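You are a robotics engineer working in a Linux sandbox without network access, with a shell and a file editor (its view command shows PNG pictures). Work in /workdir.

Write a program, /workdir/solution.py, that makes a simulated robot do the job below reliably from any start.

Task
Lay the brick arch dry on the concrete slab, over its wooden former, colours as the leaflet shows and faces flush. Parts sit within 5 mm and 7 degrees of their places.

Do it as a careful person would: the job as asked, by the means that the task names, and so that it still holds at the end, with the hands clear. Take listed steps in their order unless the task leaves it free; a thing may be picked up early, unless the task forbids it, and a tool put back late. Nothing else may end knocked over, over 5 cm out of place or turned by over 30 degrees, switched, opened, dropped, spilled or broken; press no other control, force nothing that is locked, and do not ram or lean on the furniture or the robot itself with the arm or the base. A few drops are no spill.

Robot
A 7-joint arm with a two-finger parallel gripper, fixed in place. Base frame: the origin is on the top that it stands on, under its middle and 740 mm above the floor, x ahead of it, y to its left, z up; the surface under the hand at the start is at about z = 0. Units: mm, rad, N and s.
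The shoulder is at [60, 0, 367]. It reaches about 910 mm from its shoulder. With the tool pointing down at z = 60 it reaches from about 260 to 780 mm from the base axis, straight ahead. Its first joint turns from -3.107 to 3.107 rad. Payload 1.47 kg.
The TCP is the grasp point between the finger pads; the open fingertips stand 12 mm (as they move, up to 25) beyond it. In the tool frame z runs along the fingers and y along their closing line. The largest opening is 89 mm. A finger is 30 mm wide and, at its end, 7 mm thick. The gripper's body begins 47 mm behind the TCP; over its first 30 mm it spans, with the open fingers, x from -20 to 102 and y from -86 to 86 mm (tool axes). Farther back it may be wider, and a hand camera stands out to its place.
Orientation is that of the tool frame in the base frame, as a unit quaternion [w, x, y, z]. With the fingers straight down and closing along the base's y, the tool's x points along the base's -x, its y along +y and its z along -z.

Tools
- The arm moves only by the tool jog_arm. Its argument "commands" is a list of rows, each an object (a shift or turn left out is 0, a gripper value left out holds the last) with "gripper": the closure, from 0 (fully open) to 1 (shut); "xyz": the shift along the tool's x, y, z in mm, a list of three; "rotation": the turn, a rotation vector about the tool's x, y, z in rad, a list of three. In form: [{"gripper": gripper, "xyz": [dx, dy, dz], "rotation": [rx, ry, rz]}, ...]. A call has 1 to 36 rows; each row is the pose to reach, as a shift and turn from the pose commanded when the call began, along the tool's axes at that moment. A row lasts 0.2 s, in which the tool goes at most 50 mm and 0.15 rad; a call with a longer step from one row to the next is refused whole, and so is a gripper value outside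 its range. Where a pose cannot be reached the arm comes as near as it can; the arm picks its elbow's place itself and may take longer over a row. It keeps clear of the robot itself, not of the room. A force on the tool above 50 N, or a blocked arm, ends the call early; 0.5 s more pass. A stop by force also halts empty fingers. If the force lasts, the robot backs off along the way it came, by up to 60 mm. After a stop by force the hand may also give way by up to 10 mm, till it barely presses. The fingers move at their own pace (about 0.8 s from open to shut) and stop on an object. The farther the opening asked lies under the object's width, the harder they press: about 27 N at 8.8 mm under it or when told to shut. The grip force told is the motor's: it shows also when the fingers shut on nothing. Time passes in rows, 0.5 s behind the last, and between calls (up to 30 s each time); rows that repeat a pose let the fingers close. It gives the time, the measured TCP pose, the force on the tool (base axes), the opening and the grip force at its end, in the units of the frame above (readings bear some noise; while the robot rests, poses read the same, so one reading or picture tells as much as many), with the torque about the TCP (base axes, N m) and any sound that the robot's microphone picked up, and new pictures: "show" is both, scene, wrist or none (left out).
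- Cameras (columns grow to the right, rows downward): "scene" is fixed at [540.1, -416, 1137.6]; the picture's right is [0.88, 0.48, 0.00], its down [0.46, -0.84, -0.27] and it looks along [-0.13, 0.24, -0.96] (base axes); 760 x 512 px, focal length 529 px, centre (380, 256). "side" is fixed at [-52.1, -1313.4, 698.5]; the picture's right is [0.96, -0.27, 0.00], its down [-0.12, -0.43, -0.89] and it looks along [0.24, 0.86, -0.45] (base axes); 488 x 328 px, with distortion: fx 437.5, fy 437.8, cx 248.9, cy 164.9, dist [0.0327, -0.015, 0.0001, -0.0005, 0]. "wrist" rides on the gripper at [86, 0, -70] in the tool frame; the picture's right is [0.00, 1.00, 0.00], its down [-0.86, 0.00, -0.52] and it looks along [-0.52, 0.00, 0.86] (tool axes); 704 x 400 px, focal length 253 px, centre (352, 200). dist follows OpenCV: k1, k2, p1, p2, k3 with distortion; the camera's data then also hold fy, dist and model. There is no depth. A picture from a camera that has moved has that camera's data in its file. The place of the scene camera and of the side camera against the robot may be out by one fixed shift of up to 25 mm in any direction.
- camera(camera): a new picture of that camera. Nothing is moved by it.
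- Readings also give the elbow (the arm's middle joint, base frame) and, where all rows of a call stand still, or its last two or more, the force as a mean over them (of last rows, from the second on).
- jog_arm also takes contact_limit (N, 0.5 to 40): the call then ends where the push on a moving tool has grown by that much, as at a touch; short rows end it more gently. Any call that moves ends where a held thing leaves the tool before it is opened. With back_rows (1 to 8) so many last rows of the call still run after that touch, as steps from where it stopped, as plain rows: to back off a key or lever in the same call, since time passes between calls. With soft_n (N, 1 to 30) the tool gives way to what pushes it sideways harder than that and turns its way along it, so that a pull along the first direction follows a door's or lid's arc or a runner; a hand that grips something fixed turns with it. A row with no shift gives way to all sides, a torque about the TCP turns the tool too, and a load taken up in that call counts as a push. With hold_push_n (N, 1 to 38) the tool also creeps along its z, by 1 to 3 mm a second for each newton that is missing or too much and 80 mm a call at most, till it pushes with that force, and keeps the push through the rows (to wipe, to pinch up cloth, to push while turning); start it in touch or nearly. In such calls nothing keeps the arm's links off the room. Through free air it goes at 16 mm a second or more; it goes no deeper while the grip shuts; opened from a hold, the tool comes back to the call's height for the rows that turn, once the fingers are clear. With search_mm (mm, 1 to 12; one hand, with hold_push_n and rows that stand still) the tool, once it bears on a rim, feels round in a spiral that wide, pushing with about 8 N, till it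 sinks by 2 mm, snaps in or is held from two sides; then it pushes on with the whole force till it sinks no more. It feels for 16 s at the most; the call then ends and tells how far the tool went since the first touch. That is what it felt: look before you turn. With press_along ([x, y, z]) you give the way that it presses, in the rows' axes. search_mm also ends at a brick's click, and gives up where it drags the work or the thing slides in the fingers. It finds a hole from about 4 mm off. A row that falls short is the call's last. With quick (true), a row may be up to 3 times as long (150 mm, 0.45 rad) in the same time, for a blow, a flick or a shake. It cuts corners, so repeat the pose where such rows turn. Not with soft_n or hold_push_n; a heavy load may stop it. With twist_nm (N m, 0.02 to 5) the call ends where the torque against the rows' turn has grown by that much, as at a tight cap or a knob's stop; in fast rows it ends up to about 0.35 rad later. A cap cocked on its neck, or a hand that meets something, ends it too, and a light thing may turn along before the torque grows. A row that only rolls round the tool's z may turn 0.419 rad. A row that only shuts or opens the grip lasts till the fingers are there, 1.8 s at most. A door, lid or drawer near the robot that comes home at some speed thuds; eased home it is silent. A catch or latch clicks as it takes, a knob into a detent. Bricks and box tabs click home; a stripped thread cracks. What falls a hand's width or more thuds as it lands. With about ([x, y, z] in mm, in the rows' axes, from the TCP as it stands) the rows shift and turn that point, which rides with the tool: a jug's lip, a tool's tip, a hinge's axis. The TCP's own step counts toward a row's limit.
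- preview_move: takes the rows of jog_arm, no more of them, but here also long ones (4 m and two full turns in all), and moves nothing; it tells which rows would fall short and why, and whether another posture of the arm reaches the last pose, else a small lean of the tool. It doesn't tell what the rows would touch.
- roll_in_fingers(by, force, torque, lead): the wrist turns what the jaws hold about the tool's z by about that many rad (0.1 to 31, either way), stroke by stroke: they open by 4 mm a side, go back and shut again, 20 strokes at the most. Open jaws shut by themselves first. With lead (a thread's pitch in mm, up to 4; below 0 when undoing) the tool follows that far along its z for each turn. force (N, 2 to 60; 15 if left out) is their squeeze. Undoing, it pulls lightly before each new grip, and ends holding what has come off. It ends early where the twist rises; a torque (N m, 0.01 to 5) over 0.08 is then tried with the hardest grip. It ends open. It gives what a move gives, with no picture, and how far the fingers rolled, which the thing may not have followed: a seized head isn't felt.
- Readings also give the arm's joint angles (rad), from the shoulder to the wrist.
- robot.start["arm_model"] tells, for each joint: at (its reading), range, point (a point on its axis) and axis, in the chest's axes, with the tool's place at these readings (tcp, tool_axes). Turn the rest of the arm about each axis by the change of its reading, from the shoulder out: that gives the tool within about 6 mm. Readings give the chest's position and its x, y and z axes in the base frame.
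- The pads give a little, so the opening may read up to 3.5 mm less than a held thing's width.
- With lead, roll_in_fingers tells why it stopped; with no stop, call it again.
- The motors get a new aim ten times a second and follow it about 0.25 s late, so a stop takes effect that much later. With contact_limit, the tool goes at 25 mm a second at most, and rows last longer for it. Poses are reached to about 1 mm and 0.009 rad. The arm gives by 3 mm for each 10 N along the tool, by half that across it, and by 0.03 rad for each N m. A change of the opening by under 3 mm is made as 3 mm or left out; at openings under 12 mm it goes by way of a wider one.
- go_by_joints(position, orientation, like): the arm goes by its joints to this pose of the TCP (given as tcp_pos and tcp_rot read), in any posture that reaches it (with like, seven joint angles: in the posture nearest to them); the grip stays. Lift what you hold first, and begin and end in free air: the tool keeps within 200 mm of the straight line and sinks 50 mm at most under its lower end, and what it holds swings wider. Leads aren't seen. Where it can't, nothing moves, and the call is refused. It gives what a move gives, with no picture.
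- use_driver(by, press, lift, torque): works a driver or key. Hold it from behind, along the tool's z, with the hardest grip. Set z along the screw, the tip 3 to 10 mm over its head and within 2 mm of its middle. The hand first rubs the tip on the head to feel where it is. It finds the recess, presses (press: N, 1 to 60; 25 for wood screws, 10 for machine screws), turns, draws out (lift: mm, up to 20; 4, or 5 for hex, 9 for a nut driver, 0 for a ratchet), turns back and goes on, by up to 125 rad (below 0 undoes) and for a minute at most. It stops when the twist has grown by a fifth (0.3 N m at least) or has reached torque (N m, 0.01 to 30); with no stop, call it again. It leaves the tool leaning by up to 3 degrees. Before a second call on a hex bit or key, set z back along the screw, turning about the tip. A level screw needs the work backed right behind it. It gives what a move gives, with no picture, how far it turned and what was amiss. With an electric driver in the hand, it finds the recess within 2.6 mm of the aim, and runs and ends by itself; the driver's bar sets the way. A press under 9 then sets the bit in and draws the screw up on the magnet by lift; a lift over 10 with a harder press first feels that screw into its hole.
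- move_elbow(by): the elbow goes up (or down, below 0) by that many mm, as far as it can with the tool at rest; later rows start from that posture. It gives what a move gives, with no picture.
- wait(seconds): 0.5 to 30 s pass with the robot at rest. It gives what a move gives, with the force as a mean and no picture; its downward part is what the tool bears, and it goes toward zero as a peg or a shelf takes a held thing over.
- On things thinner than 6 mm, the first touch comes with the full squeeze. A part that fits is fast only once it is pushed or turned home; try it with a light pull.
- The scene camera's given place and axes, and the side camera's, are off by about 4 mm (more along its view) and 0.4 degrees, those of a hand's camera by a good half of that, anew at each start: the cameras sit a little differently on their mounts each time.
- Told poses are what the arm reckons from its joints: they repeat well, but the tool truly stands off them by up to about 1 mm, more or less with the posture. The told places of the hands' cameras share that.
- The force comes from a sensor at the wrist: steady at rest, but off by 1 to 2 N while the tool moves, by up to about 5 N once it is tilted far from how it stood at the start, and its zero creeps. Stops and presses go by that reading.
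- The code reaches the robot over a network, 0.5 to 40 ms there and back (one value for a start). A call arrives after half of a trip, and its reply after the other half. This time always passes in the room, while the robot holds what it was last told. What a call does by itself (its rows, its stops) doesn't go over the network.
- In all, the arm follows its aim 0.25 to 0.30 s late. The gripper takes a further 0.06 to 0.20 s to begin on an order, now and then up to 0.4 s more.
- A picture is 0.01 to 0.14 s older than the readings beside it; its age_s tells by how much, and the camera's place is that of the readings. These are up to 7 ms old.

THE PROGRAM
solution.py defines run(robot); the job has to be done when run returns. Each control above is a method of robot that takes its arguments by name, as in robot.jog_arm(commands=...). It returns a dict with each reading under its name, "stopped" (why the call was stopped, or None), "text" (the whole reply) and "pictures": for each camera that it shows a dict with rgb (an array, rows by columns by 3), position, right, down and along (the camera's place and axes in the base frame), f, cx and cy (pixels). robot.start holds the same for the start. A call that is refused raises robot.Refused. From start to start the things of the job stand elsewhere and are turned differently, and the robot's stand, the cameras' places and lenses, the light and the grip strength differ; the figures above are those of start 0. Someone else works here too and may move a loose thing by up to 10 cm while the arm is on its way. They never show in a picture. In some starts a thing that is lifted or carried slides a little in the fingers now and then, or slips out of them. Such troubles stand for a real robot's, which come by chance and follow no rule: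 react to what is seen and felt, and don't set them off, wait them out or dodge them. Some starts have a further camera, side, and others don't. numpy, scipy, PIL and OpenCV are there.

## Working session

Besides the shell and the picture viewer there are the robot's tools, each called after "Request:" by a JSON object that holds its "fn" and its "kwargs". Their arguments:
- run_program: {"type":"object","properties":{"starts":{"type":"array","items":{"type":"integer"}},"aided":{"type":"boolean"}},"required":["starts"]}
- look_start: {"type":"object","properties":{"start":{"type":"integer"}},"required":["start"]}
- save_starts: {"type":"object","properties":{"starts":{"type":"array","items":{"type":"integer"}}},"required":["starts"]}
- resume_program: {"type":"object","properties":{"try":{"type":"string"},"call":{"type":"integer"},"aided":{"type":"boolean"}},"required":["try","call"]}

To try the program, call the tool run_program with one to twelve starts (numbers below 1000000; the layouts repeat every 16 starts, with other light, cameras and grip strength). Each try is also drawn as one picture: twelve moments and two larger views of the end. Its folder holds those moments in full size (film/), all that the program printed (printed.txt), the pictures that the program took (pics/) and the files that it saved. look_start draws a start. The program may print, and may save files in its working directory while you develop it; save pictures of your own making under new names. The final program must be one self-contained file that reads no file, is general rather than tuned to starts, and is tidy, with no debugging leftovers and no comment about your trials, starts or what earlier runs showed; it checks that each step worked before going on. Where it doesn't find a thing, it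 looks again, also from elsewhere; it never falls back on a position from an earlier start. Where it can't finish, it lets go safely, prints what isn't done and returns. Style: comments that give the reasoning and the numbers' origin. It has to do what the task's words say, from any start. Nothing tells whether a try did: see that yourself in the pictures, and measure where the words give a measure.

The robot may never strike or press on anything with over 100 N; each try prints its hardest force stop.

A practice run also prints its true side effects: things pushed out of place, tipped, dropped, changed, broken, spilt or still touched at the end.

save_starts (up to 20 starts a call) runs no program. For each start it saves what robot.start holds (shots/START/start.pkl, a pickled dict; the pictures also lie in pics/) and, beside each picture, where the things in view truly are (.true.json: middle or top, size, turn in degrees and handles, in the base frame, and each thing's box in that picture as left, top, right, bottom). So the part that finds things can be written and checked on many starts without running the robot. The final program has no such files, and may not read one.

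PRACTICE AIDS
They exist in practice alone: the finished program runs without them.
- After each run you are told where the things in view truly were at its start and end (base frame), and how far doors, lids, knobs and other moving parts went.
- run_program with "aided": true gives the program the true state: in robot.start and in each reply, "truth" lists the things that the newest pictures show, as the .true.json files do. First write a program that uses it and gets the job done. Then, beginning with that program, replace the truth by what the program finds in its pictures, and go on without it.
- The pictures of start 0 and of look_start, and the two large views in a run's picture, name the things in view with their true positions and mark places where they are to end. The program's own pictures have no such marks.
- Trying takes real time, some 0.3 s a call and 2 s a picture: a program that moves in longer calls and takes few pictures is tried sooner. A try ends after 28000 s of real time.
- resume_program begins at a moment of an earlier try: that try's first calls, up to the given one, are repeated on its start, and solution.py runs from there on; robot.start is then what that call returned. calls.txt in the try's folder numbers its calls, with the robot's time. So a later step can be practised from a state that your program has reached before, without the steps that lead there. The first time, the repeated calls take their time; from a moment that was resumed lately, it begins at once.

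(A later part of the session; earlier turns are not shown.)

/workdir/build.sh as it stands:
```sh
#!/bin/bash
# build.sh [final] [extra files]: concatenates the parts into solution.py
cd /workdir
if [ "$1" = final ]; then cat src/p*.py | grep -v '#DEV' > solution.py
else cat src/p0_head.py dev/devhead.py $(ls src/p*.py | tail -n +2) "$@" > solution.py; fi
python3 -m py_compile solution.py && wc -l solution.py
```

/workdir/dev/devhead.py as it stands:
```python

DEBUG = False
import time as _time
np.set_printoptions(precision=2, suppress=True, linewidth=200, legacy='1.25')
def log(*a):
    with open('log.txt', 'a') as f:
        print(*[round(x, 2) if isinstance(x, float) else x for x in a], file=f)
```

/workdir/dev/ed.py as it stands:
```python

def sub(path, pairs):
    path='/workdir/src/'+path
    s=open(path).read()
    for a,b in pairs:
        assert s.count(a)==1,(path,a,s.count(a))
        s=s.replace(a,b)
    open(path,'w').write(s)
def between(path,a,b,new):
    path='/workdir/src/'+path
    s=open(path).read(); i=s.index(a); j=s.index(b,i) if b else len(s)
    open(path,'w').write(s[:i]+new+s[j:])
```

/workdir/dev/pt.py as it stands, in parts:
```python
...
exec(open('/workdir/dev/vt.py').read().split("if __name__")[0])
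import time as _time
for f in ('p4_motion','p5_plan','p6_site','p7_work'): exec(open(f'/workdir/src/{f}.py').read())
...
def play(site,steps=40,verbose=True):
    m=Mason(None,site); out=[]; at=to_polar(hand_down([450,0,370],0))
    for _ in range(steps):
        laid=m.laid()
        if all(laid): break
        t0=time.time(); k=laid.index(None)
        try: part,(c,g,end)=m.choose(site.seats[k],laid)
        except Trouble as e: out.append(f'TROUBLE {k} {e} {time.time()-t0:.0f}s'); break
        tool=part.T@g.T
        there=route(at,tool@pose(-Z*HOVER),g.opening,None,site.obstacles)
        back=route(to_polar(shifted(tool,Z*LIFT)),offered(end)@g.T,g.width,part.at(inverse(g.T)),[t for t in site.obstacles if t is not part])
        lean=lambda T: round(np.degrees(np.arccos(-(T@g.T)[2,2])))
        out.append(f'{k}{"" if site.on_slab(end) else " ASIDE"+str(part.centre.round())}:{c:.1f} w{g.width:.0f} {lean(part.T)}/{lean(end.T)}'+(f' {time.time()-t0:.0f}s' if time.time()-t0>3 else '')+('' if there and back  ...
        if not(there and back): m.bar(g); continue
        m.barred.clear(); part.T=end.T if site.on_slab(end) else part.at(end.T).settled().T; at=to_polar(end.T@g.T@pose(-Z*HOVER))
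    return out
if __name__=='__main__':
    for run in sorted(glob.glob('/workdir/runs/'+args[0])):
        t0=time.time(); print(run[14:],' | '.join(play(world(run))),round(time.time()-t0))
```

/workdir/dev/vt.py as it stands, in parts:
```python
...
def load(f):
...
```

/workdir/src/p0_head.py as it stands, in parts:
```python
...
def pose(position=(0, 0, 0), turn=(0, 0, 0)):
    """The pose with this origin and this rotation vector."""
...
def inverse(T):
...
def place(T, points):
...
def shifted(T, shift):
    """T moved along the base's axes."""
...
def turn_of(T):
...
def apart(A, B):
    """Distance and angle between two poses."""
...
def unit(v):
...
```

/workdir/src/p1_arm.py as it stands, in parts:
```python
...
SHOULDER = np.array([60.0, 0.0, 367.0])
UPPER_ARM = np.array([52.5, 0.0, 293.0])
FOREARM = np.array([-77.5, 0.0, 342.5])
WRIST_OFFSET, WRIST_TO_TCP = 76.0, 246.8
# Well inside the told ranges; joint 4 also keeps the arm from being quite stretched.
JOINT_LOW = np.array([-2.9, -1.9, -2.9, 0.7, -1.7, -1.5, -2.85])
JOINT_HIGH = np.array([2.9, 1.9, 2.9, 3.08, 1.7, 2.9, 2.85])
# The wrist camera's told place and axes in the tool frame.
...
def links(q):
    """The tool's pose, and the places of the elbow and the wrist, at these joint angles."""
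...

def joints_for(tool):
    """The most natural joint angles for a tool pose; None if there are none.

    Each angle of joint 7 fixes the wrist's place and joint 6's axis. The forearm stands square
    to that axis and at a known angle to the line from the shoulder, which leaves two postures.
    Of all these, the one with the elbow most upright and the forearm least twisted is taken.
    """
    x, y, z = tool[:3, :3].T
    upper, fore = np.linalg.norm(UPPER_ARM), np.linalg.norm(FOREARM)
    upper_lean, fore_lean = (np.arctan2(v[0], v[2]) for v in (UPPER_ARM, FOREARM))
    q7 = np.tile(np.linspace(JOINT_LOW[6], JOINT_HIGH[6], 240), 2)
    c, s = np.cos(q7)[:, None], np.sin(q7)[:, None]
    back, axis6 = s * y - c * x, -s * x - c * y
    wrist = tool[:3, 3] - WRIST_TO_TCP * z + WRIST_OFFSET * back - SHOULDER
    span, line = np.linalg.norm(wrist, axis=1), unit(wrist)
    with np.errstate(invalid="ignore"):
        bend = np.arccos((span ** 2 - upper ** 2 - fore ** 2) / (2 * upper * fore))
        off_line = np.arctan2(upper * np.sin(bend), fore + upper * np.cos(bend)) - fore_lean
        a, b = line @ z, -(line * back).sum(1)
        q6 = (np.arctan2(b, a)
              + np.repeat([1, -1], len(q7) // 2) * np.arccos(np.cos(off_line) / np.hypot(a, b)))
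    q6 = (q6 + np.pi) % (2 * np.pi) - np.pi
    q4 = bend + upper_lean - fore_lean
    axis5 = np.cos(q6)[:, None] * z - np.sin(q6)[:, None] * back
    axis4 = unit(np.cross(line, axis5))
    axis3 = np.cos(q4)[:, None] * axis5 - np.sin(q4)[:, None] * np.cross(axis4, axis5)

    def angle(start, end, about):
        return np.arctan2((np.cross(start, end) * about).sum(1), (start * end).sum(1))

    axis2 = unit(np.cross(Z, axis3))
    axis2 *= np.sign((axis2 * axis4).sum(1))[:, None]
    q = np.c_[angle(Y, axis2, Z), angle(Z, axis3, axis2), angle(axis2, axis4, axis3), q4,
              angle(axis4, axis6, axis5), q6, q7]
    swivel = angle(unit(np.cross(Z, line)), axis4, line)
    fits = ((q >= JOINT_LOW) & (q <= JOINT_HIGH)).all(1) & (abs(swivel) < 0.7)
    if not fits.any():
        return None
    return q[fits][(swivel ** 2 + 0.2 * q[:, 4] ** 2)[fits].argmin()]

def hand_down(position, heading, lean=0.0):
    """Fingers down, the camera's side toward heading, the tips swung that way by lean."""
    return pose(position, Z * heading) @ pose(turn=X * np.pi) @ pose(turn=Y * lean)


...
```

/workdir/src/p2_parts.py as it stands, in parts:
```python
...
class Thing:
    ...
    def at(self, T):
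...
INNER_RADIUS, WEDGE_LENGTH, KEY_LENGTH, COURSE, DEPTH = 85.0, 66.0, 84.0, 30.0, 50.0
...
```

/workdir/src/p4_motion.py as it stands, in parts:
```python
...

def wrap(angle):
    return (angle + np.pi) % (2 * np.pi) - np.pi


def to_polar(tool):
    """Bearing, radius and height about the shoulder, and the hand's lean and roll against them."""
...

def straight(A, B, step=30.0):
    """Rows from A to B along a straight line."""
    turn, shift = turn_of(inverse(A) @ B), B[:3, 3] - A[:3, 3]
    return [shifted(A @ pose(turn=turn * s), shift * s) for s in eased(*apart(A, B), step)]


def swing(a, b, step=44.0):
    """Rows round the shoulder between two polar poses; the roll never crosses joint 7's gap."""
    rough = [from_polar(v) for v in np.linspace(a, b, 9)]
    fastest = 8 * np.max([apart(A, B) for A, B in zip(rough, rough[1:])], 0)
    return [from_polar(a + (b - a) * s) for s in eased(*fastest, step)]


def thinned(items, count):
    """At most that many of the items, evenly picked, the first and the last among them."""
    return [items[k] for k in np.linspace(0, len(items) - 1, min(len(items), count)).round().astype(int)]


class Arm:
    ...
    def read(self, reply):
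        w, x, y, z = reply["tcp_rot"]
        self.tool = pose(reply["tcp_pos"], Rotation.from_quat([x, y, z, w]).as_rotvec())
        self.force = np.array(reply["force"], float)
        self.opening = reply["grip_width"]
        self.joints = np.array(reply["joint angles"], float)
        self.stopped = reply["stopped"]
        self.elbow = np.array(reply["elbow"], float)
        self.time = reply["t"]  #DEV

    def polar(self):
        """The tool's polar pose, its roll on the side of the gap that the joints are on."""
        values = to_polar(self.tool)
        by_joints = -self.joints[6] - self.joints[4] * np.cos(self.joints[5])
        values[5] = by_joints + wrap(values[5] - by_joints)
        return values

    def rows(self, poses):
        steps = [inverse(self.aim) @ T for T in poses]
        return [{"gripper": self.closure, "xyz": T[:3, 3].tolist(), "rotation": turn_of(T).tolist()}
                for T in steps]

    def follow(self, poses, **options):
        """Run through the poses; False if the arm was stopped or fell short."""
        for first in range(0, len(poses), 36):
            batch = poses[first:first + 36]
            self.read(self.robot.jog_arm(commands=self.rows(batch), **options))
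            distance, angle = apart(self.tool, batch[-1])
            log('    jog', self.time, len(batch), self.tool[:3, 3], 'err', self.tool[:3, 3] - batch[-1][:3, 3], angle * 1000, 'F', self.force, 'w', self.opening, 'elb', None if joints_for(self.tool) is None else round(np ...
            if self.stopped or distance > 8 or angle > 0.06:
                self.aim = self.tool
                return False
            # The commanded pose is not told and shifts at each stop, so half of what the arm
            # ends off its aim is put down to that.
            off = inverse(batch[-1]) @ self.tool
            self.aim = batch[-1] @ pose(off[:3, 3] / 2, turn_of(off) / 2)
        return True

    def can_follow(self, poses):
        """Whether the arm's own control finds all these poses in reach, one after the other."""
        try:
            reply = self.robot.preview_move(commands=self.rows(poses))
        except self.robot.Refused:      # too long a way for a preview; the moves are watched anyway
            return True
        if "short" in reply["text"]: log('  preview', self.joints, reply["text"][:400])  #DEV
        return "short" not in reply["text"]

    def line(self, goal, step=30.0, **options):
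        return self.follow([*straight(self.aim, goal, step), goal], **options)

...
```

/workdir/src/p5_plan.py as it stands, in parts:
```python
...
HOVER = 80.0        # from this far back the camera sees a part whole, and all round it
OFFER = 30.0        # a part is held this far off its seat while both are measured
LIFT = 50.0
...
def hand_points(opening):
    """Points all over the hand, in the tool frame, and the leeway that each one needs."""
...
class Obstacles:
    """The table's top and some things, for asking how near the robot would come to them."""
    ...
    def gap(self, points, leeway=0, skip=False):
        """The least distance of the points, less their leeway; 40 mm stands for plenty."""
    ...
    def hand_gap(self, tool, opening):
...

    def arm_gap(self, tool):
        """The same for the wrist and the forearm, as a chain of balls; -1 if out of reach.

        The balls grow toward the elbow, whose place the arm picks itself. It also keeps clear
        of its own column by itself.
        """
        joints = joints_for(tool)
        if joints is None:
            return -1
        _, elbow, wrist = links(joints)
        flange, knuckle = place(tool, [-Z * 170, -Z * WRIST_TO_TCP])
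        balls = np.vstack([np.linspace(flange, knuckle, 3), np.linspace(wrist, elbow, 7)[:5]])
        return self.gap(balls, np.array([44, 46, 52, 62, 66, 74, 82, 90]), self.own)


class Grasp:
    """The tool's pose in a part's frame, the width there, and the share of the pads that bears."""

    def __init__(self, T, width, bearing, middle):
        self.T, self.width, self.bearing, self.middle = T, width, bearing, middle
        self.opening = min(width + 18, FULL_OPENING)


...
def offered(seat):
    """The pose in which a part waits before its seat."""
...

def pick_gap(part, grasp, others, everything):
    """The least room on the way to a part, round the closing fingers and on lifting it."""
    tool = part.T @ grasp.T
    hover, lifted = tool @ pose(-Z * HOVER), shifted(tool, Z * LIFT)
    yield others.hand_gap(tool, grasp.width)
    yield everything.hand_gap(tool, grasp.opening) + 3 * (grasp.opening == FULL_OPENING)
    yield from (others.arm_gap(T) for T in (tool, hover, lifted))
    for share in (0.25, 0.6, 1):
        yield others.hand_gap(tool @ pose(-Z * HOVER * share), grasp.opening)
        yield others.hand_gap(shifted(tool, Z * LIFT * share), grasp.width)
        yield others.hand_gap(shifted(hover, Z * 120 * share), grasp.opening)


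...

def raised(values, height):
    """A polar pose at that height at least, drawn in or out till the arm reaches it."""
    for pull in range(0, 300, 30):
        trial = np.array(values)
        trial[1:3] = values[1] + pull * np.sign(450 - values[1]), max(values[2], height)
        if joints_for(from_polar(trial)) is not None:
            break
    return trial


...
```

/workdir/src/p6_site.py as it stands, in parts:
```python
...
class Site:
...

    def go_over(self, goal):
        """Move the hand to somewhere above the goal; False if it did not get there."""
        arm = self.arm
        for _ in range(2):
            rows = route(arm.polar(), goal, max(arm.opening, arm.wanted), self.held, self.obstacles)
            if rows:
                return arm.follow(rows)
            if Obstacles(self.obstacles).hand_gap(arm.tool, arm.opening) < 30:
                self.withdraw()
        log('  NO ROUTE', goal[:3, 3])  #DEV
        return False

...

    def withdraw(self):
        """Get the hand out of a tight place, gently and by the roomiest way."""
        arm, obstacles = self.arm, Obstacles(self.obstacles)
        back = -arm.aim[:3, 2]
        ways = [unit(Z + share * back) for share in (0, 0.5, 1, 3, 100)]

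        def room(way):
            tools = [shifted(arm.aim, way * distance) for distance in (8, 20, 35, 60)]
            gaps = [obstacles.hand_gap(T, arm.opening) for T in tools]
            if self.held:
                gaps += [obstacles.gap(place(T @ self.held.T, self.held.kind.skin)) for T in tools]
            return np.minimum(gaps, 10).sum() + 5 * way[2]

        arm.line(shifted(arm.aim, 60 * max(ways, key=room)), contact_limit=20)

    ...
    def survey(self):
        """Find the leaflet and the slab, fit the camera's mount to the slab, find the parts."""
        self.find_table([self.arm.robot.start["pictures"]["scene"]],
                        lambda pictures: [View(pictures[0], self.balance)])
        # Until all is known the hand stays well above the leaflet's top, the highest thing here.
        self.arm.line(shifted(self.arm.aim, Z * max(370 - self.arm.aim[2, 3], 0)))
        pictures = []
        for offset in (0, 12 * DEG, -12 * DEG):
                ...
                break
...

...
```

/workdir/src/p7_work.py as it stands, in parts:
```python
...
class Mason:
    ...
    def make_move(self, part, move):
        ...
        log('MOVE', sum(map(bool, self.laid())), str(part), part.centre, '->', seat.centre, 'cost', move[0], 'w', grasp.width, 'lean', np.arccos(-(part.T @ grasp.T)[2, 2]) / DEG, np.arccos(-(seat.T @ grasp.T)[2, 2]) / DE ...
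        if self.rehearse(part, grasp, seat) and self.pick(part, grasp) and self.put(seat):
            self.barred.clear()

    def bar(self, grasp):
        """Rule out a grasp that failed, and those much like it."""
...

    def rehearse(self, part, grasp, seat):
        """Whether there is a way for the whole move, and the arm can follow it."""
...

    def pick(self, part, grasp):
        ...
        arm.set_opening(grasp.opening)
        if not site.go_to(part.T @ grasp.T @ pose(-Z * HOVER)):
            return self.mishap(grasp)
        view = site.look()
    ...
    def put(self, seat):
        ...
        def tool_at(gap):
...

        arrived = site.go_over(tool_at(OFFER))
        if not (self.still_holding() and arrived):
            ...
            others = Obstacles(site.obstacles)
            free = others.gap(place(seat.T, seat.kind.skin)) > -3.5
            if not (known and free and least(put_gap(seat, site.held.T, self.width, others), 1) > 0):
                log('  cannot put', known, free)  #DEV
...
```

View /workdir/v/a.png

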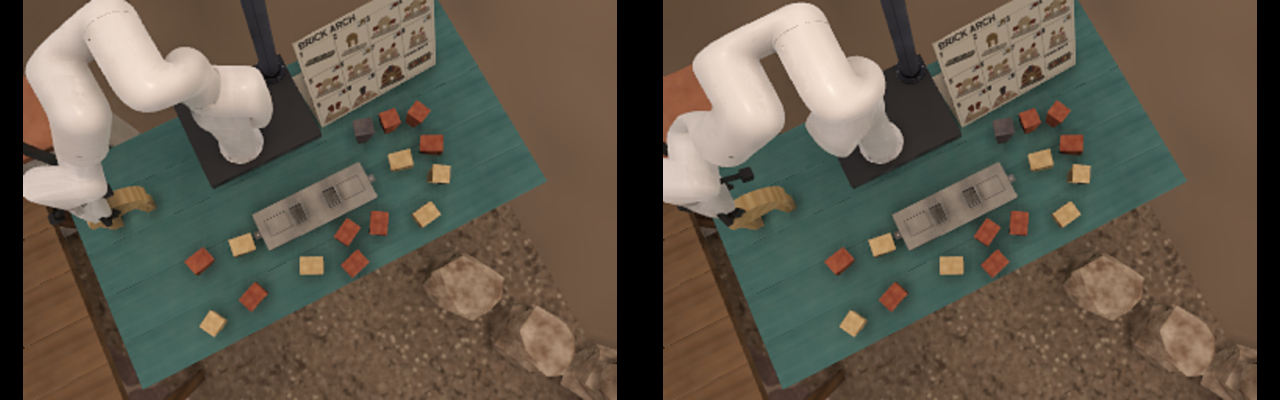

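```bash
cd /workdir/dev; cat > e1.py <<'EOF'
from ed import *
between('p1_arm.py','def joints_for(tool):','def hand_down','''def joints_for(tool):
    """The joint angles for a tool pose with the elbow upright (joint 3 at 0); None if none fit.

    Each angle of joint 7 fixes the wrist's place, and with it the whole arm. The right angle is
    the one at which joint 6's axis stands square to the forearm.
    """
    x, y, z = tool[:3, :3].T
    upper, fore = np.linalg.norm(UPPER_ARM), np.linalg.norm(FOREARM)
    upper_lean, fore_lean = (np.arctan2(v[0], v[2]) for v in (UPPER_ARM, FOREARM))
    q7 = np.linspace(JOINT_LOW[6], JOINT_HIGH[6], 90)
    c, s = np.cos(q7)[:, None], np.sin(q7)[:, None]
    back, axis6 = s * y - c * x, -s * x - c * y
    wrist = tool[:3, 3] - WRIST_TO_TCP * z + WRIST_OFFSET * back - SHOULDER
    q1, out = np.arctan2(wrist[:, 1], wrist[:, 0]), np.hypot(wrist[:, 0], wrist[:, 1])
    bend = np.arccos(np.clip(((wrist ** 2).sum(1) - upper ** 2 - fore ** 2) / (2 * upper * fore),
                             -1, 1))
    q2 = (np.arctan2(out, wrist[:, 2]) - upper_lean
          - np.arctan2(fore * np.sin(bend), upper + fore * np.cos(bend)))
    q4 = bend + upper_lean - fore_lean
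    axis4 = np.c_[-np.sin(q1), np.cos(q1), 0 * q1]
    axis5 = np.sin(q2 + q4)[:, None] * np.cross(axis4, Z) + np.cos(q2 + q4)[:, None] * Z
    q5 = np.arctan2((np.cross(axis4, axis6) * axis5).sum(1), (axis4 * axis6).sum(1))
    q6 = np.arctan2(-(axis5 * back).sum(1), axis5 @ z)
    q, skew = np.c_[q1, q2, 0 * q1, q4, q5, q6, q7], (axis5 * axis6).sum(1)
    fits = ((q >= JOINT_LOW) & (q <= JOINT_HIGH)).all(1)
    k = np.flatnonzero(fits[:-1] & fits[1:] & (skew[:-1] * skew[1:] <= 0))
    found = q[k] + (q[k + 1] - q[k]) * (skew[k] / (skew[k] - skew[k + 1] + 1e-12))[:, None]
    return min(found, key=lambda joints: abs(joints[4]), default=None)


''')
sub('p1_arm.py',[('-1.7, -1.5, -2.85])','-1.8, -1.5, -2.95])'),('3.08, 1.7, 2.9, 2.85])','3.08, 1.8, 2.9, 2.95])')])
between('p4_motion.py','def wrap(angle):','def thinned','''def straight(A, B, step=30.0):
    """Rows from A to B along a straight line, starting and ending slowly.

    A cosine's fastest part is pi / 2 times its mean. It stays below step mm and 0.135 rad a row,
    inside the 50 mm and 0.15 rad that jog_arm allows.
    """
    distance, angle = apart(A, B)
    rows = int(np.ceil(np.pi / 2 * max(distance / step, angle / 0.135, 0.5)))
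    turn, shift = turn_of(inverse(A) @ B), B[:3, 3] - A[:3, 3]
    return [shifted(A @ pose(turn=turn * share), shift * share)
            for share in (1 - np.cos(np.pi * np.arange(1, rows + 1) / rows)) / 2]


''')
between('p4_motion.py','    def polar(self):','    def rows','')
sub('p4_motion.py',[('        self.elbow = np.array(reply["elbow"], float)\n','        self.elbow = np.array(reply["elbow"], float)  #DEV\n')])
between('p4_motion.py','    def can_follow','    def line','''    def swing(self, joints):
        """Turn the joints evenly to these angles; False if the arm did not get there.

        Long jogs would let the elbow wander. Hops of 0.9 rad at most keep the hand well within
        the 200 mm round the straight line that go_by_joints allows, so it needs no detour.
        """
        hops = int(abs(joints - self.joints)[:6].max() / 0.9) + 1
        for hop in np.linspace(self.joints, joints, hops + 1)[1:]:
            goal = links(hop)[0]
            x, y, z, w = Rotation.from_matrix(goal[:3, :3]).as_quat()
            try:
                self.read(self.robot.go_by_joints(position=goal[:3, 3].tolist(),
                                                  orientation=[w, x, y, z], like=hop.tolist()))
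            except self.robot.Refused as why:
                log('  REFUSED', self.joints, hop, why)  #DEV
                return False
            log('    jog swing', self.time, self.tool[:3, 3], 'err', self.tool[:3, 3] - goal[:3, 3], apart(self.tool, goal)[1] * 1000, 'jerr', abs(self.joints - hop).max(), 'w', self.opening, self.stopped or '')  #DEV
            if not self.arrived(goal):
                return False
        return True

    def can_follow(self, poses):
        """Whether the arm's own control finds all these poses in reach, one after the other."""
        reply = self.robot.preview_move(commands=self.rows(poses))
        if "short" in reply["text"]: log('  preview', self.joints, reply["text"][:400])  #DEV
        return "short" not in reply["text"]

''')
between('p4_motion.py','            distance, angle = apart(self.tool, batch[-1])','    def swing','''            log('    jog', self.time, len(batch), self.tool[:3, 3], 'err', self.tool[:3, 3] - batch[-1][:3, 3], apart(self.tool, batch[-1])[1] * 1000, 'F', self.force, 'w', self.opening, 'elb', None if joints_for(self.tool) is None else round(np.linalg.norm(links(joints_for(self.tool))[1] - self.elbow)), self.stopped or '')  #DEV
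            if not self.arrived(batch[-1]):
                return False
        return True

    def arrived(self, goal):
        """Whether a move ended at its goal; also notes the pose that the next one starts from.

        That pose is not told and shifts at each stop, so half of what the arm ends off its goal
        is put down to that.
        """
        distance, angle = apart(self.tool, goal)
        there = not self.stopped and distance < 8 and angle < 0.06
        off = inverse(goal) @ self.tool
        self.aim = goal @ pose(off[:3, 3] / 2, turn_of(off) / 2) if there else self.tool
        return there

''')
between('p5_plan.py','def raised(values, height):','','''def raised(tool, height):
    """A pose at that height at least, drawn in or out till the arm reaches it; and its joints."""
    offset = (tool[:3, 3] - SHOULDER) * [1, 1, 0]
    toward_easy = unit(offset) * np.sign(450 - np.linalg.norm(offset))
    for pull in range(0, 300, 30):
        trial = shifted(tool, pull * toward_easy + max(height - tool[2, 3], 0) * Z)
        joints = joints_for(trial)
        if joints is not None:
            break
    return trial, joints


def route(start, goal, opening, load, things):
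    """A pose to rise to from the start, and the joints to swing to above the goal; or None.

    The lowest way is taken that keeps 20 mm from all known things and passes above any brick,
    known or not, that rests on the table.
    """
    obstacles = Obstacles(things)
    carried = np.zeros((0, 3)) if load is None else place(load.T, load.kind.skin)
    points, leeway = hand_points(2 * round(opening / 2))
    points, leeway = np.vstack([points, carried]), np.r_[leeway, np.zeros(len(carried))]

    def clear_swing(joints):
        outline = place(links(joints)[0], points)
        return (outline[:, 2].min() > KEY_LENGTH + 10 and obstacles.gap(outline, leeway) > 20
                and obstacles.links_gap(joints) > 0)

    def clear_line(A, B):
        return all(obstacles.gap(place(T, points), leeway) > 1
                   for T in straight(A, B, 20) if apart(A, T)[0] > 15)

    for height in range(100, 500, 30):
        (up, first), (over, last) = raised(start, height), raised(goal, height)
        if first is None or last is None:
            continue
        steps = int(abs(last - first) @ [25, 25, 25, 20, 8, 10, 5]) + 2     # about 30 mm each
        if (all(map(clear_swing, np.linspace(first, last, steps)))
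                and clear_line(start, up) and clear_line(goal, over)):
            return up, last
    return None
''')
between('p5_plan.py','    def arm_gap(self, tool):','class Grasp','''    def links_gap(self, joints):
        """The same for the wrist and the forearm, as a chain of balls.

        The balls grow toward the elbow, which may wander a little. The arm keeps clear of its
        own column by itself.
        """
        tool, elbow, wrist = links(joints)
        flange, knuckle = place(tool, [-Z * 170, -Z * WRIST_TO_TCP])
        balls = np.vstack([np.linspace(flange, knuckle, 3), np.linspace(wrist, elbow, 7)[:5]])
        return self.gap(balls, np.array([44, 46, 52, 62, 66, 74, 82, 90]), self.own)

    def arm_gap(self, tool):
        """That gap for a pose of the tool; -1 if it is out of reach."""
        joints = joints_for(tool)
        return -1 if joints is None else self.links_gap(joints)


''')
between('p6_site.py','    def go_over(self, goal):','    def withdraw','''    def go_over(self, goal, onward=()):
        """Move the hand to above the goal; False unless it can go on there and to the poses after."""
        arm = self.arm
        for _ in range(2):
            way = route(arm.aim, goal, max(arm.opening, arm.wanted), self.held, self.obstacles)
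            if way:
                up, joints = way
                return (arm.line(up, 40) and arm.swing(joints)
                        and (not onward or arm.can_follow([goal, *onward])))
            if Obstacles(self.obstacles).hand_gap(arm.tool, arm.opening) < 30:
                self.withdraw()
        log('  NO ROUTE', goal[:3, 3])  #DEV
        return False

    def go_to(self, goal, onward=()):
        return self.go_over(goal, onward) and self.arm.line(goal, 40)

''')
sub('p4_motion.py',[('''        return self.follow([*straight(self.aim, goal, step), goal], **options)''','''        distance, angle = apart(self.aim, goal)
        if distance < 0.7 and angle < 0.005 and abs(self.opening - self.wanted) < 3:
            return True
        return self.follow([*straight(self.aim, goal, step), goal], **options)''')])
sub('p6_site.py',[('''        self.arm.line(shifted(self.arm.aim, Z * max(370 - self.arm.aim[2, 3], 0)))
''','''        up, upright = raised(self.arm.aim, 370)
        if self.arm.line(up) and upright is not None:
            self.arm.swing(upright)
''')])
between('p7_work.py','    def rehearse','    def pick','''    def has_way(self, part, grasp, seat):
        """Whether there is a way to carry the part from where it is to its seat."""
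        if route(shifted(part.T @ grasp.T, Z * LIFT), offered(seat) @ grasp.T, grasp.width,
                 part.at(inverse(grasp.T)), [t for t in self.site.obstacles if t is not part]):
            return True
        log('  no way')  #DEV
        self.bar(grasp)
        return False

''')
sub('p7_work.py',[('self.rehearse(','self.has_way('),
('''        if not site.go_to(part.T @ grasp.T @ pose(-Z * HOVER)):
''','''        tool = part.T @ grasp.T
        if not site.go_to(tool @ pose(-Z * HOVER), [tool, shifted(tool, Z * LIFT)]):
'''),
('site.go_over(tool_at(OFFER))','site.go_over(tool_at(OFFER), [tool_at(0), tool_at(0) @ pose(-Z * HOVER)])'),
('''            free = others.gap(place(seat.T, seat.kind.skin)) > -3.5
''','''            free = Obstacles(site.parts).gap(place(seat.T, seat.kind.skin)) > -3.5
''')])
s=open('pt.py').read()
s=s.replace('at=to_polar(hand_down([450,0,370],0))','at=hand_down([450,0,370],0)').replace('to_polar(shifted(tool,Z*LIFT))','shifted(tool,Z*LIFT)').replace('at=to_polar(end.T@g.T@pose(-Z*HOVER))','at=end.T@g.T@pose(-Z*HOVER)')
open('pt.py','w').write(s)
EOF
python3 e1.py; cat > t7.py <<'EOF'
exec(open('/workdir/dev/pt.py').read().split("if __name__=='__main__'")[0])
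rng=np.random.default_rng(0); n=0; worst=0; t0=time.time(); none=0
for _ in range(2000):
    q=rng.uniform(JOINT_LOW*.95,JOINT_HIGH*.95); q[2]=0; q[3]=rng.uniform(.75,3); q[1]=rng.uniform(-.8,1.5)
    T=links(q)[0]
    if T[2,2]>-0.3 or np.hypot(*(links(q)[2]-SHOULDER)[:2])<100: continue
    r=joints_for(T); n+=1
    if r is None: none+=1; continue
    d,a=apart(links(r)[0],T); worst=max(worst,d)
print(n,none,worst,(time.time()-t0)/n)
EOF
python3 t7.py; python3 pt.py '00[678]_start[01489]'
```

```text
921 5 0.19740288965100317 0.0005268351651169966Traceback (most recent call last):
  File "/workdir/dev/pt.py", line 32, in <module>
    t0=time.time(); print(run[14:],' | '.join(play(world(run))),round(time.time()-t0))
                                                   ~~~~~^^^^^
  File "/workdir/dev/pt.py", line 8, in world
    table,w=pickle.load(open(run+'/world.pkl','rb'))
                        ~~~~^^^^^^^^^^^^^^^^^^^^^^^
FileNotFoundError: [Errno 2] No such file or directory: '/workdir/runs/006_start0/world.pkl'
```

```bash
cd /workdir/dev; sed -i "s|for run in sorted(glob.glob('/workdir/runs/'+args\[0\])):|for run in [os.path.dirname(p) for p in sorted(glob.glob('/workdir/runs/'+args[0]+'/world.pkl'))]:|; s|^import time as _time|import time as _time, os|" pt.py; python3 pt.py '00[68]_start*'; cd ..; ./build.sh
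```

```text
006_start4 0 ASIDE[ 219. -208.   51.]:1.8 w30 3/20 6s | 0 ASIDE[ -88. -301.   22.]:3.5 w30 50/40 | 0:0.0 w44 0/0 | 1:0.7 w50 10/10 | 2:0.7 w50 10/10 | 3:0.6 w50 0/0 | 4:0.6 w50 0/0 | 5:0.6 w50 0/0 | 6:2.4 w50 50/50 | 7:0.1 w50 0/0 | 8:0.4 w50 10/10 | 9:0.2 w50 10/10 | 10:0.5 w50 0/20 | 11:0.3 w50 20/20 | 12:0.4 w50 10/30 | 13:0.1 w50 10/10 | 14:0.1 w50 10/10 | 15 ASIDE[698. 468.  47.]:1.7 w57 20/20 | 15:0.0 w50 0/0 18
006_start8 0:0.0 w44 0/0 | 1:0.7 w50 10/10 | 2:0.7 w50 10/10 | 3:1.3 w50 20/20 | 4 ASIDE[506. 684.  15.]:3.5 w50 60/60 | 4:0.6 w50 0/0 | 5:0.6 w50 0/0 | 6:0.6 w50 0/0 | 7:0.1 w50 0/0 | 8:1.1 w50 40/40 | 9:0.2 w50 10/10 | 10:0.2 w50 0/20 | 11:0.3 w50 20/20 NOROUTETrueFalse | 11:0.3 w50 20/20 | TROUBLE 12 there is no way to bring a beige wedge brick 3s 10
008_start0 0:0.0 w44 0/0 | 1:0.8 w50 10/10 | 2:0.7 w50 10/10 | 3:0.6 w50 0/0 | 4:0.6 w50 0/0 | 5:0.6 w50 0/0 | 6:0.6 w50 0/0 | 7:0.4 w50 0/0 | 8:0.9 w50 30/30 | 9:0.2 w50 10/10 | 10:0.4 w50 0/20 | 11:0.3 w50 20/20 | 12:0.3 w50 20/20 | 13:0.1 w50 10/10 | 14:0.1 w50 10/10 | 15:0.0 w50 0/0 8
008_start1 0:0.0 w44 0/0 | 1:0.7 w50 10/10 | 2:0.7 w50 10/10 | 3:0.6 w50 0/0 | 4:0.6 w50 0/0 | 5:0.6 w50 0/0 | 6:0.6 w50 0/0 | 7:0.1 w50 0/0 | 8:0.1 w50 0/0 | 9:0.2 w50 10/10 | 10:0.6 w50 0/20 | 11:0.3 w50 20/20 | 12:0.3 w50 20/20 | 13:0.1 w50 10/10 | 14:0.1 w50 10/10 | 15:0.0 w50 0/0 7
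1805 solution.py
```

Request:
{"fn": "run_program", "kwargs": {"starts": [0,1]}}

```text
start 0: the program ran to its end; ended at 2960 s after 1972 calls; force stops 6, the hardest at 121 N; side effects: arch wedge1b on the floor; arch wedge2b is still touched; picture: runs/010_start0/film.png
truly, at the start (base frame, mm): wooden former middle [22.0, -223.0, 87.0], turned 28.0 degrees; red straight brick middle [421.0, -181.0, 15.0], turned 173.0 degrees; red straight brick middle [549.0, -134.0, 15.0], turned -86.0 degrees; beige straight brick middle [252.0, -405.0, 15.0], turned -64.0 degrees; beige straight brick middle [625.0, -41.0, 15.0], turned 117.0 degrees; red straight brick middle [145.0, -539.0, 15.0], turned 143.0 degrees; red straight brick middle [689.0, 100.0, 15.0], turned 25.0 degrees; beige wedge brick middle [286.0, -284.0, 20.0], turned 14.0 degrees; beige wedge brick middle [585.0, 115.0, 20.0], turned 42.0 degrees; red wedge brick middle [171.0, -319.0, 20.0], turned 50.0 degrees; red wedge brick middle [644.0, 210.0, 20.0], turned 34.0 degrees; beige wedge brick middle [-45.0, -370.0, 33.0], turned -78.0 degrees; beige wedge brick middle [586.0, 306.0, 33.0], turned 108.0 degrees; red wedge brick middle [339.0, 93.0, 33.0], turned 160.0 degrees; red wedge brick middle [408.0, 173.0, 33.0], turned -48.0 degrees; grey keystone middle [512.0, 153.0, 42.0], turned 148.0 degrees
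truly, at the end (base frame, mm): 
solution.py:1649: RuntimeWarning: invalid value encountered in arccos
  log('MOVE', sum(map(bool, self.laid())), str(part), part.centre, '->', seat.centre, 'cost', move[0], 'w', grasp.width, 'lean', np.arccos(-(part.T @ grasp.T)[2, 2]) / DEG, np.arccos(-(seat.T @ grasp.T)[2, 2]) / DEG, 'real', _time.time() % 10000)  #DEV
Not done: too many attempts have failed

start 1: the program ran to its end; ended at 1750 s after 1150 calls; force stops 3, the hardest at 100 N; side effects: none; picture: runs/010_start1/film.png
truly, at the start (base frame, mm): wooden former middle [197.0, -271.0, 87.0], turned 84.0 degrees; red straight brick middle [510.0, 138.0, 15.0], turned -74.0 degrees; red straight brick middle [419.0, 160.0, 15.0], turned -62.0 degrees; beige straight brick middle [458.0, 23.0, 15.0], turned 64.0 degrees; beige straight brick middle [477.0, 393.0, 15.0], turned -82.0 degrees; red straight brick middle [462.0, -167.0, 15.0], turned -68.0 degrees; red straight brick middle [438.0, 256.0, 15.0], turned -33.0 degrees; beige wedge brick middle [315.0, -133.0, 20.0], turned 85.0 degrees; beige wedge brick middle [299.0, 403.0, 20.0], turned 73.0 degrees; red wedge brick middle [302.0, -262.0, 20.0], turned 106.0 degrees; red wedge brick middle [297.0, 510.0, 20.0], turned 57.0 degrees; beige wedge brick middle [476.0, -291.0, 33.0], turned -60.0 degrees; beige wedge brick middle [393.0, 477.0, 33.0], turned 148.0 degrees; red wedge brick middle [197.0, 511.0, 33.0], turned 25.0 degrees; red wedge brick middle [177.0, 424.0, 33.0], turned 84.0 degrees; grey keystone middle [170.0, 337.0, 42.0], turned 73.0 degrees
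truly, at the end (base frame, mm): wooden former middle [305.0, 110.0, 109.0], turned -90.0 degrees; red straight brick middle [306.0, 238.0, 99.0], turned 90.0 degrees; red straight brick middle [305.0, 233.0, 39.0], turned 90.0 degrees; beige straight brick middle [305.0, -12.0, 67.0], turned -90.0 degrees; beige straight brick middle [306.0, 236.0, 69.0], turned 90.0 degrees; red straight brick middle [306.0, -11.0, 97.0], turned 90.0 degrees; red straight brick middle [305.0, -12.0, 37.0], turned -90.0 degrees; beige wedge brick middle [306.0, -7.0, 132.0], turned 91.0 degrees; beige wedge brick middle [305.0, 264.0, 133.0], turned 90.0 degrees; red wedge brick middle [306.0, 7.0, 171.0], turned 90.0 degrees; red wedge brick middle [305.0, 252.0, 172.0], turned 90.0 degrees; beige wedge brick middle [306.0, 34.0, 202.0], turned -90.0 degrees; beige wedge brick middle [305.0, 226.0, 203.0], turned 90.0 degrees; red wedge brick middle [304.0, 180.0, 210.0], turned 90.0 degrees; red wedge brick middle [306.0, 69.0, 222.0], turned 90.0 degrees; grey keystone middle [311.0, 127.0, 238.0], turned 90.0 degrees
solution.py:1649: RuntimeWarning: invalid value encountered in arccos
  log('MOVE', sum(map(bool, self.laid())), str(part), part.centre, '->', seat.centre, 'cost', move[0], 'w', grasp.width, 'lean', np.arccos(-(part.T @ grasp.T)[2, 2]) / DEG, np.arccos(-(seat.T @ grasp.T)[2, 2]) / DEG, 'real', _time.time() % 10000)  #DEV
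Not done: a wooden former is nowhere to be seen
```

```bash
cd /workdir; grep -v "^    jog" runs/010_start1/log.txt | head -130 | cut -c1-170
```

```text
start 3651.59
slab [305.79 110.48  21.22] [ 0.    0.   -1.57] mount [-2.11 -1.4   2.91] [3.13 3.53 2.89] 18 leaflet [ 52.87 448.91  50.68] 0.92
found 16 missing
MOVE 0 wooden former [ 197.87 -271.33  103.21] -> [305.74 110.33 124.22] cost 0.0 w 44.0 lean 0.02 0.09 real 3720.19
  refit wooden former [ 197.63 -270.26  103.17] moved [-0.24  1.06 -0.04] 0.11 match 0.97 0.99 True
  held [ 0.01  0.19 -0.93] [-0.14 -0.52 -0.01] match 0.94
  held [0.05 0.04 0.  ] [-0.04 -0.22 -0.01] match 0.93
  drift [ 0.22  0.05 -0.03] [ 0.   -0.01  0.04] 0.88
  held [-0.31  0.08  0.05] [-0.01 -0.51 -0.06] match 0.95
  drift [-1.61 -0.25 -0.08] [ 0.   -0.04  0.09] 0.9
  at [0.76 0.3  2.51] 0.0
  refit wooden former [306.39 108.95 125.21] moved [ 0.6  -2.24 -1.43] 3.42 match 0.97 0.65 False
MOVE 1 red straight brick [438.49 256.83  15.13] -> [305.81  -9.84  36.04] cost 0.69 w 50.0 lean 10.0 10.08 real 3757.72
  refit red straight brick [438.07 256.09  14.9 ] moved [-0.42 -0.74 -0.23] 0.19 match 0.96 0.99 True
  MISHAP None
MOVE 1 red straight brick [511.42 138.03  15.08] -> [305.81  -9.84  36.04] cost 0.69 w 50.0 lean 10.0 10.08 real 3771.51
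  MISHAP the force on the tool passed its limit at 60 N (the readings are from after the stop); the commanded pose is now the measured one
MOVE 1 red straight brick [ 463.12 -166.34   15.03] -> [305.81  -9.84  36.04] cost 0.97 w 50.0 lean 20.0 20.08 real 3780.94
  MISHAP the force on the tool passed its limit at 100 N (the readings are from after the stop); the commanded pose is now the measured one
MOVE 1 red straight brick [438.07 256.09  14.9 ] -> [305.81  -9.84  36.04] cost 0.98 w 50.0 lean 19.98 20.08 real 3791.44
  refit red straight brick [437.68 255.67  14.87] moved [-0.39 -0.42 -0.03] 0.06 match 0.96 0.99 True
  held [-0.72  0.21  0.22] [-0.07  0.29  0.14] match 0.82
  held [ 0.01  0.03 -0.03] [ 0.03 -0.13 -0.1 ] match 0.83
  drift [ 0.06 -0.58  0.39] [ 0.24 -0.31 -0.16] 0.73
  held [ 0.02  0.03 -0.  ] [-0.01 -0.07 -0.07] match 0.84
  drift [ 0.59 -0.37  0.45] [ 0.25 -0.14 -0.75] 0.7
  at [ 0.75 -0.78  1.03] 0.0
  refit red straight brick [304.65 -10.72  36.32] moved [ 0.09  0.46 -1.22] 0.0 match 0.96 0.99 False
  drift [ 0.54 -0.59  0.07] [ 0.41  0.03 -0.09] 0.95
  LAID [(1, array([ 0.34, -0.55,  0.21]), 0.0)]
MOVE 2 red straight brick [511.42 138.03  15.08] -> [305.75 230.75  36.39] cost 0.69 w 50.0 lean 10.0 9.92 real 3828.76
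  refit red straight brick [510.5  137.5   14.88] moved [-0.92 -0.53 -0.2 ] 0.05 match 0.96 0.99 True
MOVE 2 red straight brick [ 463.12 -166.34   15.03] -> [305.75 230.75  36.39] cost 0.69 w 50.0 lean 10.0 9.92 real 3835.64
  refit red straight brick [ 462.34 -166.82   14.79] moved [-0.77 -0.48 -0.24] 0.05 match 0.96 0.99 True
MOVE 2 red straight brick [419.6  160.23  15.03] -> [305.75 230.75  36.39] cost 0.7 w 50.0 lean 10.0 9.92 real 3841.66
  refit red straight brick [419.33 159.38  14.91] moved [-0.27 -0.85 -0.12] 0.04 match 0.96 0.99 True
  held [-0.8   0.5   0.09] [0.12 0.62 0.22] match 0.96
  held [ 0.08 -0.03 -0.09] [ 0.1  -0.05  0.04] match 0.95
  drift [ 0.39 -0.1  -0.13] [ 0.09 -0.18 -0.78] 0.9
  held [ 0.01 -0.    0.01] [ 0.03 -0.12  0.02] match 0.96
  drift [ 0.23 -0.32  0.02] [ 0.09 -0.33 -0.71] 0.88
  at [ 0.1  -0.29  0.88] 0.0
  refit red straight brick [305.41 230.76  35.95] moved [ 0.19  0.33 -1.3 ] 0.0 match 0.96 0.99 False
  drift [ 0.43 -0.37 -0.14] [ 0.09 -0.04 -1.24] 0.95
  LAID [(2, array([-0.43, -0.12, -0.3 ]), 0.0)]
MOVE 3 beige straight brick [478.3  393.98  15.17] -> [305.8   -9.89  66.04] cost 0.64 w 50.0 lean 0.0 0.09 real 3876.94
  refit beige straight brick [477.78 392.76  15.  ] moved [-0.52 -1.22 -0.17] 0.11 match 0.96 0.99 True
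  held [-0.66  0.33  0.53] [-0.25 -0.52 -0.09] match 0.97
  held [-0.13  0.21  0.17] [-0.29 -0.29 -0.37] match 0.97
  drift [ 0.64 -0.51  0.21] [-0.05 -0.07 -0.69] 0.85
  held [ 0.06 -0.18 -0.01] [0.1  0.04 0.23] match 0.97
  drift [ 0.65 -0.3   0.16] [ 0.08 -0.13 -0.57] 0.97
  at [0.7  0.4  1.29] 0.0
  refit beige straight brick [306.02 -11.45  66.73] moved [ 0.18 -0.21 -0.77] 0.0 match 0.96 0.99 False
  drift [ 0.77 -0.37  0.17] [-0.07 -0.18 -0.35] 0.93
  LAID [(3, array([0.8 , 0.63, 0.5 ]), 0.0)]
MOVE 4 beige straight brick [459.46  23.02  14.89] -> [305.73 230.71  66.39] cost 0.64 w 50.0 lean 0.0 0.09 real 3913.97
  refit beige straight brick [458.52  22.61  15.03] moved [-0.94 -0.41  0.14] 0.08 match 0.96 0.99 True
  held [-0.25  0.3   0.65] [-0.02 -0.69  0.11] match 0.96
  held [-0.1   0.13  0.09] [ 0.05 -0.   -0.15] match 0.96
  drift [ 0.23 -0.29 -0.23] [-0.06 -0.06 -0.95] 0.83
  held [ 0.08  0.01 -0.05] [-0.    0.02  0.01] match 0.97
  drift [ 0.38 -0.03 -0.1 ] [-0.12  0.07  0.37] 0.96
  at [-0.84  1.16  3.73] 1.16
  held [-0.03 -0.09 -0.04] [ 0.01 -0.06  0.08] match 0.96
  held [ 0.05 -0.03 -0.05] [-0.06  0.19 -0.04] match 0.97
  held [ 0.06  0.04 -0.03] [-0.05 -0.06 -0.03] match 0.97
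  held [ 0.07  0.   -0.06] [ 0.01  0.12 -0.  ] match 0.97
  at [ 0.15 -0.81  0.32] 0.0
  refit beige straight brick [  -0.38 -391.18   15.  ] moved [ 0.78 -0.13 -0.32] 0.0 match 0.96 0.99 True
  LAID []
  refit red straight brick [306.12 232.16  34.91] moved [ 0.49  0.98 -1.17] 1.99 match 0.97 0.0 False
  refit red straight brick [306.2  -10.26  35.88] moved [ 0.94 -0.08 -0.37] 0.0 match 0.93 0.0 False
  refit beige straight brick [306.51 -11.64  66.48] moved [ 0.08 -0.95 -0.06] 0.0 match 0.97 0.98 False
  refit wooden former [305.82 109.98 125.12] moved [ 0.03 -1.2  -1.53] 0.0 match 0.96 0.98 False
found 15 missing red straight brick
found 15 missing red straight brick
found 15 missing red straight brick
MOVE 2 beige straight brick [306.51 -11.64  66.48] -> [ 224.65 -465.9    15.  ] cost 0.58 w 50.0 lean 0.69 0.0 real 4034.58
  refit beige straight brick [305.81 -11.13  66.4 ] moved [-0.7   0.51 -0.08] 0.0 match 0.96 0.99 False
  MISHAP stopped in row 5: the force on the tool changed by as much as was asked; the commanded pose now lies on the row's line, as far along as the tool got
MOVE 2 beige straight brick [305.81 -11.13  66.4 ] -> [ 224.65 -465.9    15.  ] cost 0.68 w 50.0 lean 10.52 10.0 real 4046.38
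  refit beige straight brick [306.12 -10.91  66.44] moved [0.31 0.22 0.04] 0.0 match 0.96 0.99 False
  held [ 0.18  0.02 -0.11] [-0.15 -0.01 -0.13] match 0.97
  held [-0.18 -0.03  0.12] [ 0.01 -0.06 -0.06] match 0.96
  held [ 0.11  0.04 -0.09] [0.05 0.05 0.01] match 0.97
  at [-0.11 -0.13  0.17] 0.0
  refit beige straight brick [ 224.55 -466.76   14.97] moved [ 0.03 -0.98 -0.2 ] 0.0 match 0.96 0.99 True
  LAID []
MOVE 2 red straight brick [510.5  137.5   14.88] -> [305.81  -9.84  36.04] cost 0.71 w 50.0 lean 10.0 10.08 real 4081.02
  refit red straight brick [510.5  137.17  14.98] moved [ 0.   -0.33  0.1 ] 0.07 match 0.96 0.99 True
  held [-0.92  0.42  0.11] [-0.11  0.35  0.05] match 0.85
  held [-0.03  0.03  0.23] [-0.12 -0.67  0.03] match 0.94
  held [-0.41 -0.12  0.34] [ 0.23 -0.18  0.06] match 0.91
  held [-0.02  0.05  0.07] [-0.15 -0.04 -0.  ] match 0.92
  held [ 0.32  0.06 -0.22] [0.05 0.3  0.17] match 0.94
  at [ 0.47 -0.07 -0.05] 0.0
  refit red straight brick [ 398.73 -441.33   14.92] moved [-0.85  0.03 -0.02] 0.0 match 0.96 0.99 True
  LAID []
  refit red straight brick [305.94 232.38  35.63] moved [-0.13  0.37 -0.56] 1.86 match 0.96 0.0 False
  refit wooden former [305.71 110.48 125.67] moved [-0.11  0.5   0.55] 0.0 match 0.94 0.98 False
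found 16 missing
MOVE 3 beige straight brick [ 224.55 -466.76   14.97] -> [305.8   -9.89  66.04] cost 0.64 w 50.0 lean 0.05 0.09 real 4144.3
  refit beige straight brick [ 225.09 -466.39   14.91] moved [ 0.54  0.37 -0.06] 0.11 match 0.96 0.99 True
  held [0.39 0.42 0.6 ] [-0.04 -0.91 -0.03] match 0.95
  held [-0.16  0.15  0.12] [-0.26 -0.16 -0.41] match 0.92
  drift [ 0.59 -0.65  0.26] [ 0.18 -0.09  0.07] 0.85
  held [ 0.07 -0.15 -0.06] [0.09 0.05 0.2 ] match 0.92
  drift [ 0.59 -0.29  0.28] [-0.01 -0.19 -1.52] 0.96
  at [0.96 0.89 3.31] 0.0
  held [ 0.04  0.04 -0.09] [0.11 0.05 0.15] match 0.96
  held [ 0.09 -0.01 -0.11] [0.02 0.12 0.  ] match 0.97
  held [ 0.06  0.   -0.12] [ 0.11  0.31 -0.03] match 0.97
  held [-0.   -0.02  0.09] [-0.01 -0.2   0.08] match 0.97
  at [ 0.13 -0.02 -0.1 ] 1.65
  refit beige straight brick [ 175.3 -366.3   15. ] moved [ 0.67 -0.28  0.1 ] 1.64 match 0.96 0.99 True
  LAID []
  refit red straight brick [306.07 232.2   35.09] moved [ 0.58 -0.16 -1.09] 2.17 match 0.96 0.0 False
  refit red straight brick [305.57 -11.65  35.48] moved [ 0.29 -0.01 -0.7 ] 1.26 match 0.96 0.97 False
  refit wooden former [305.94 110.15 125.24] moved [ 0.23 -0.32 -0.43] 0.0 match 0.94 0.98 False
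found 16 missing
MOVE 3 beige straight brick [ 175.3 -366.3   15. ] -> [305.8   -9.89  66.04] cost 0.64 w 50.0 lean 0.01 0.09 real 4215.66
  refit beige straight brick [ 175.26 -366.35   14.99] moved [-0.04 -0.05 -0.01] 0.1 match 0.96 0.99 True
  held [-0.54 -0.08  0.41] [-0.02 -0.55  0.37] match 0.96
  held [-0.12  0.21  0.18] [-0.34 -0.26 -0.29] match 0.97
  drift [ 0.7  -0.69  0.21] [ 0.12 -0.03 -0.2 ] 0.84
  held [ 0.14 -0.2  -0.15] [0.08 0.18 0.3 ] match 0.96
  drift [ 0.68 -0.51  0.26] [ 0.03 -0.17 -0.06] 0.96
  at [0.68 1.07 0.62] 0.0
  refit beige straight brick [306.29 -11.45  66.84] moved [-0.06 -0.21 -0.1 ] 0.0 match 0.96 0.99 False
```

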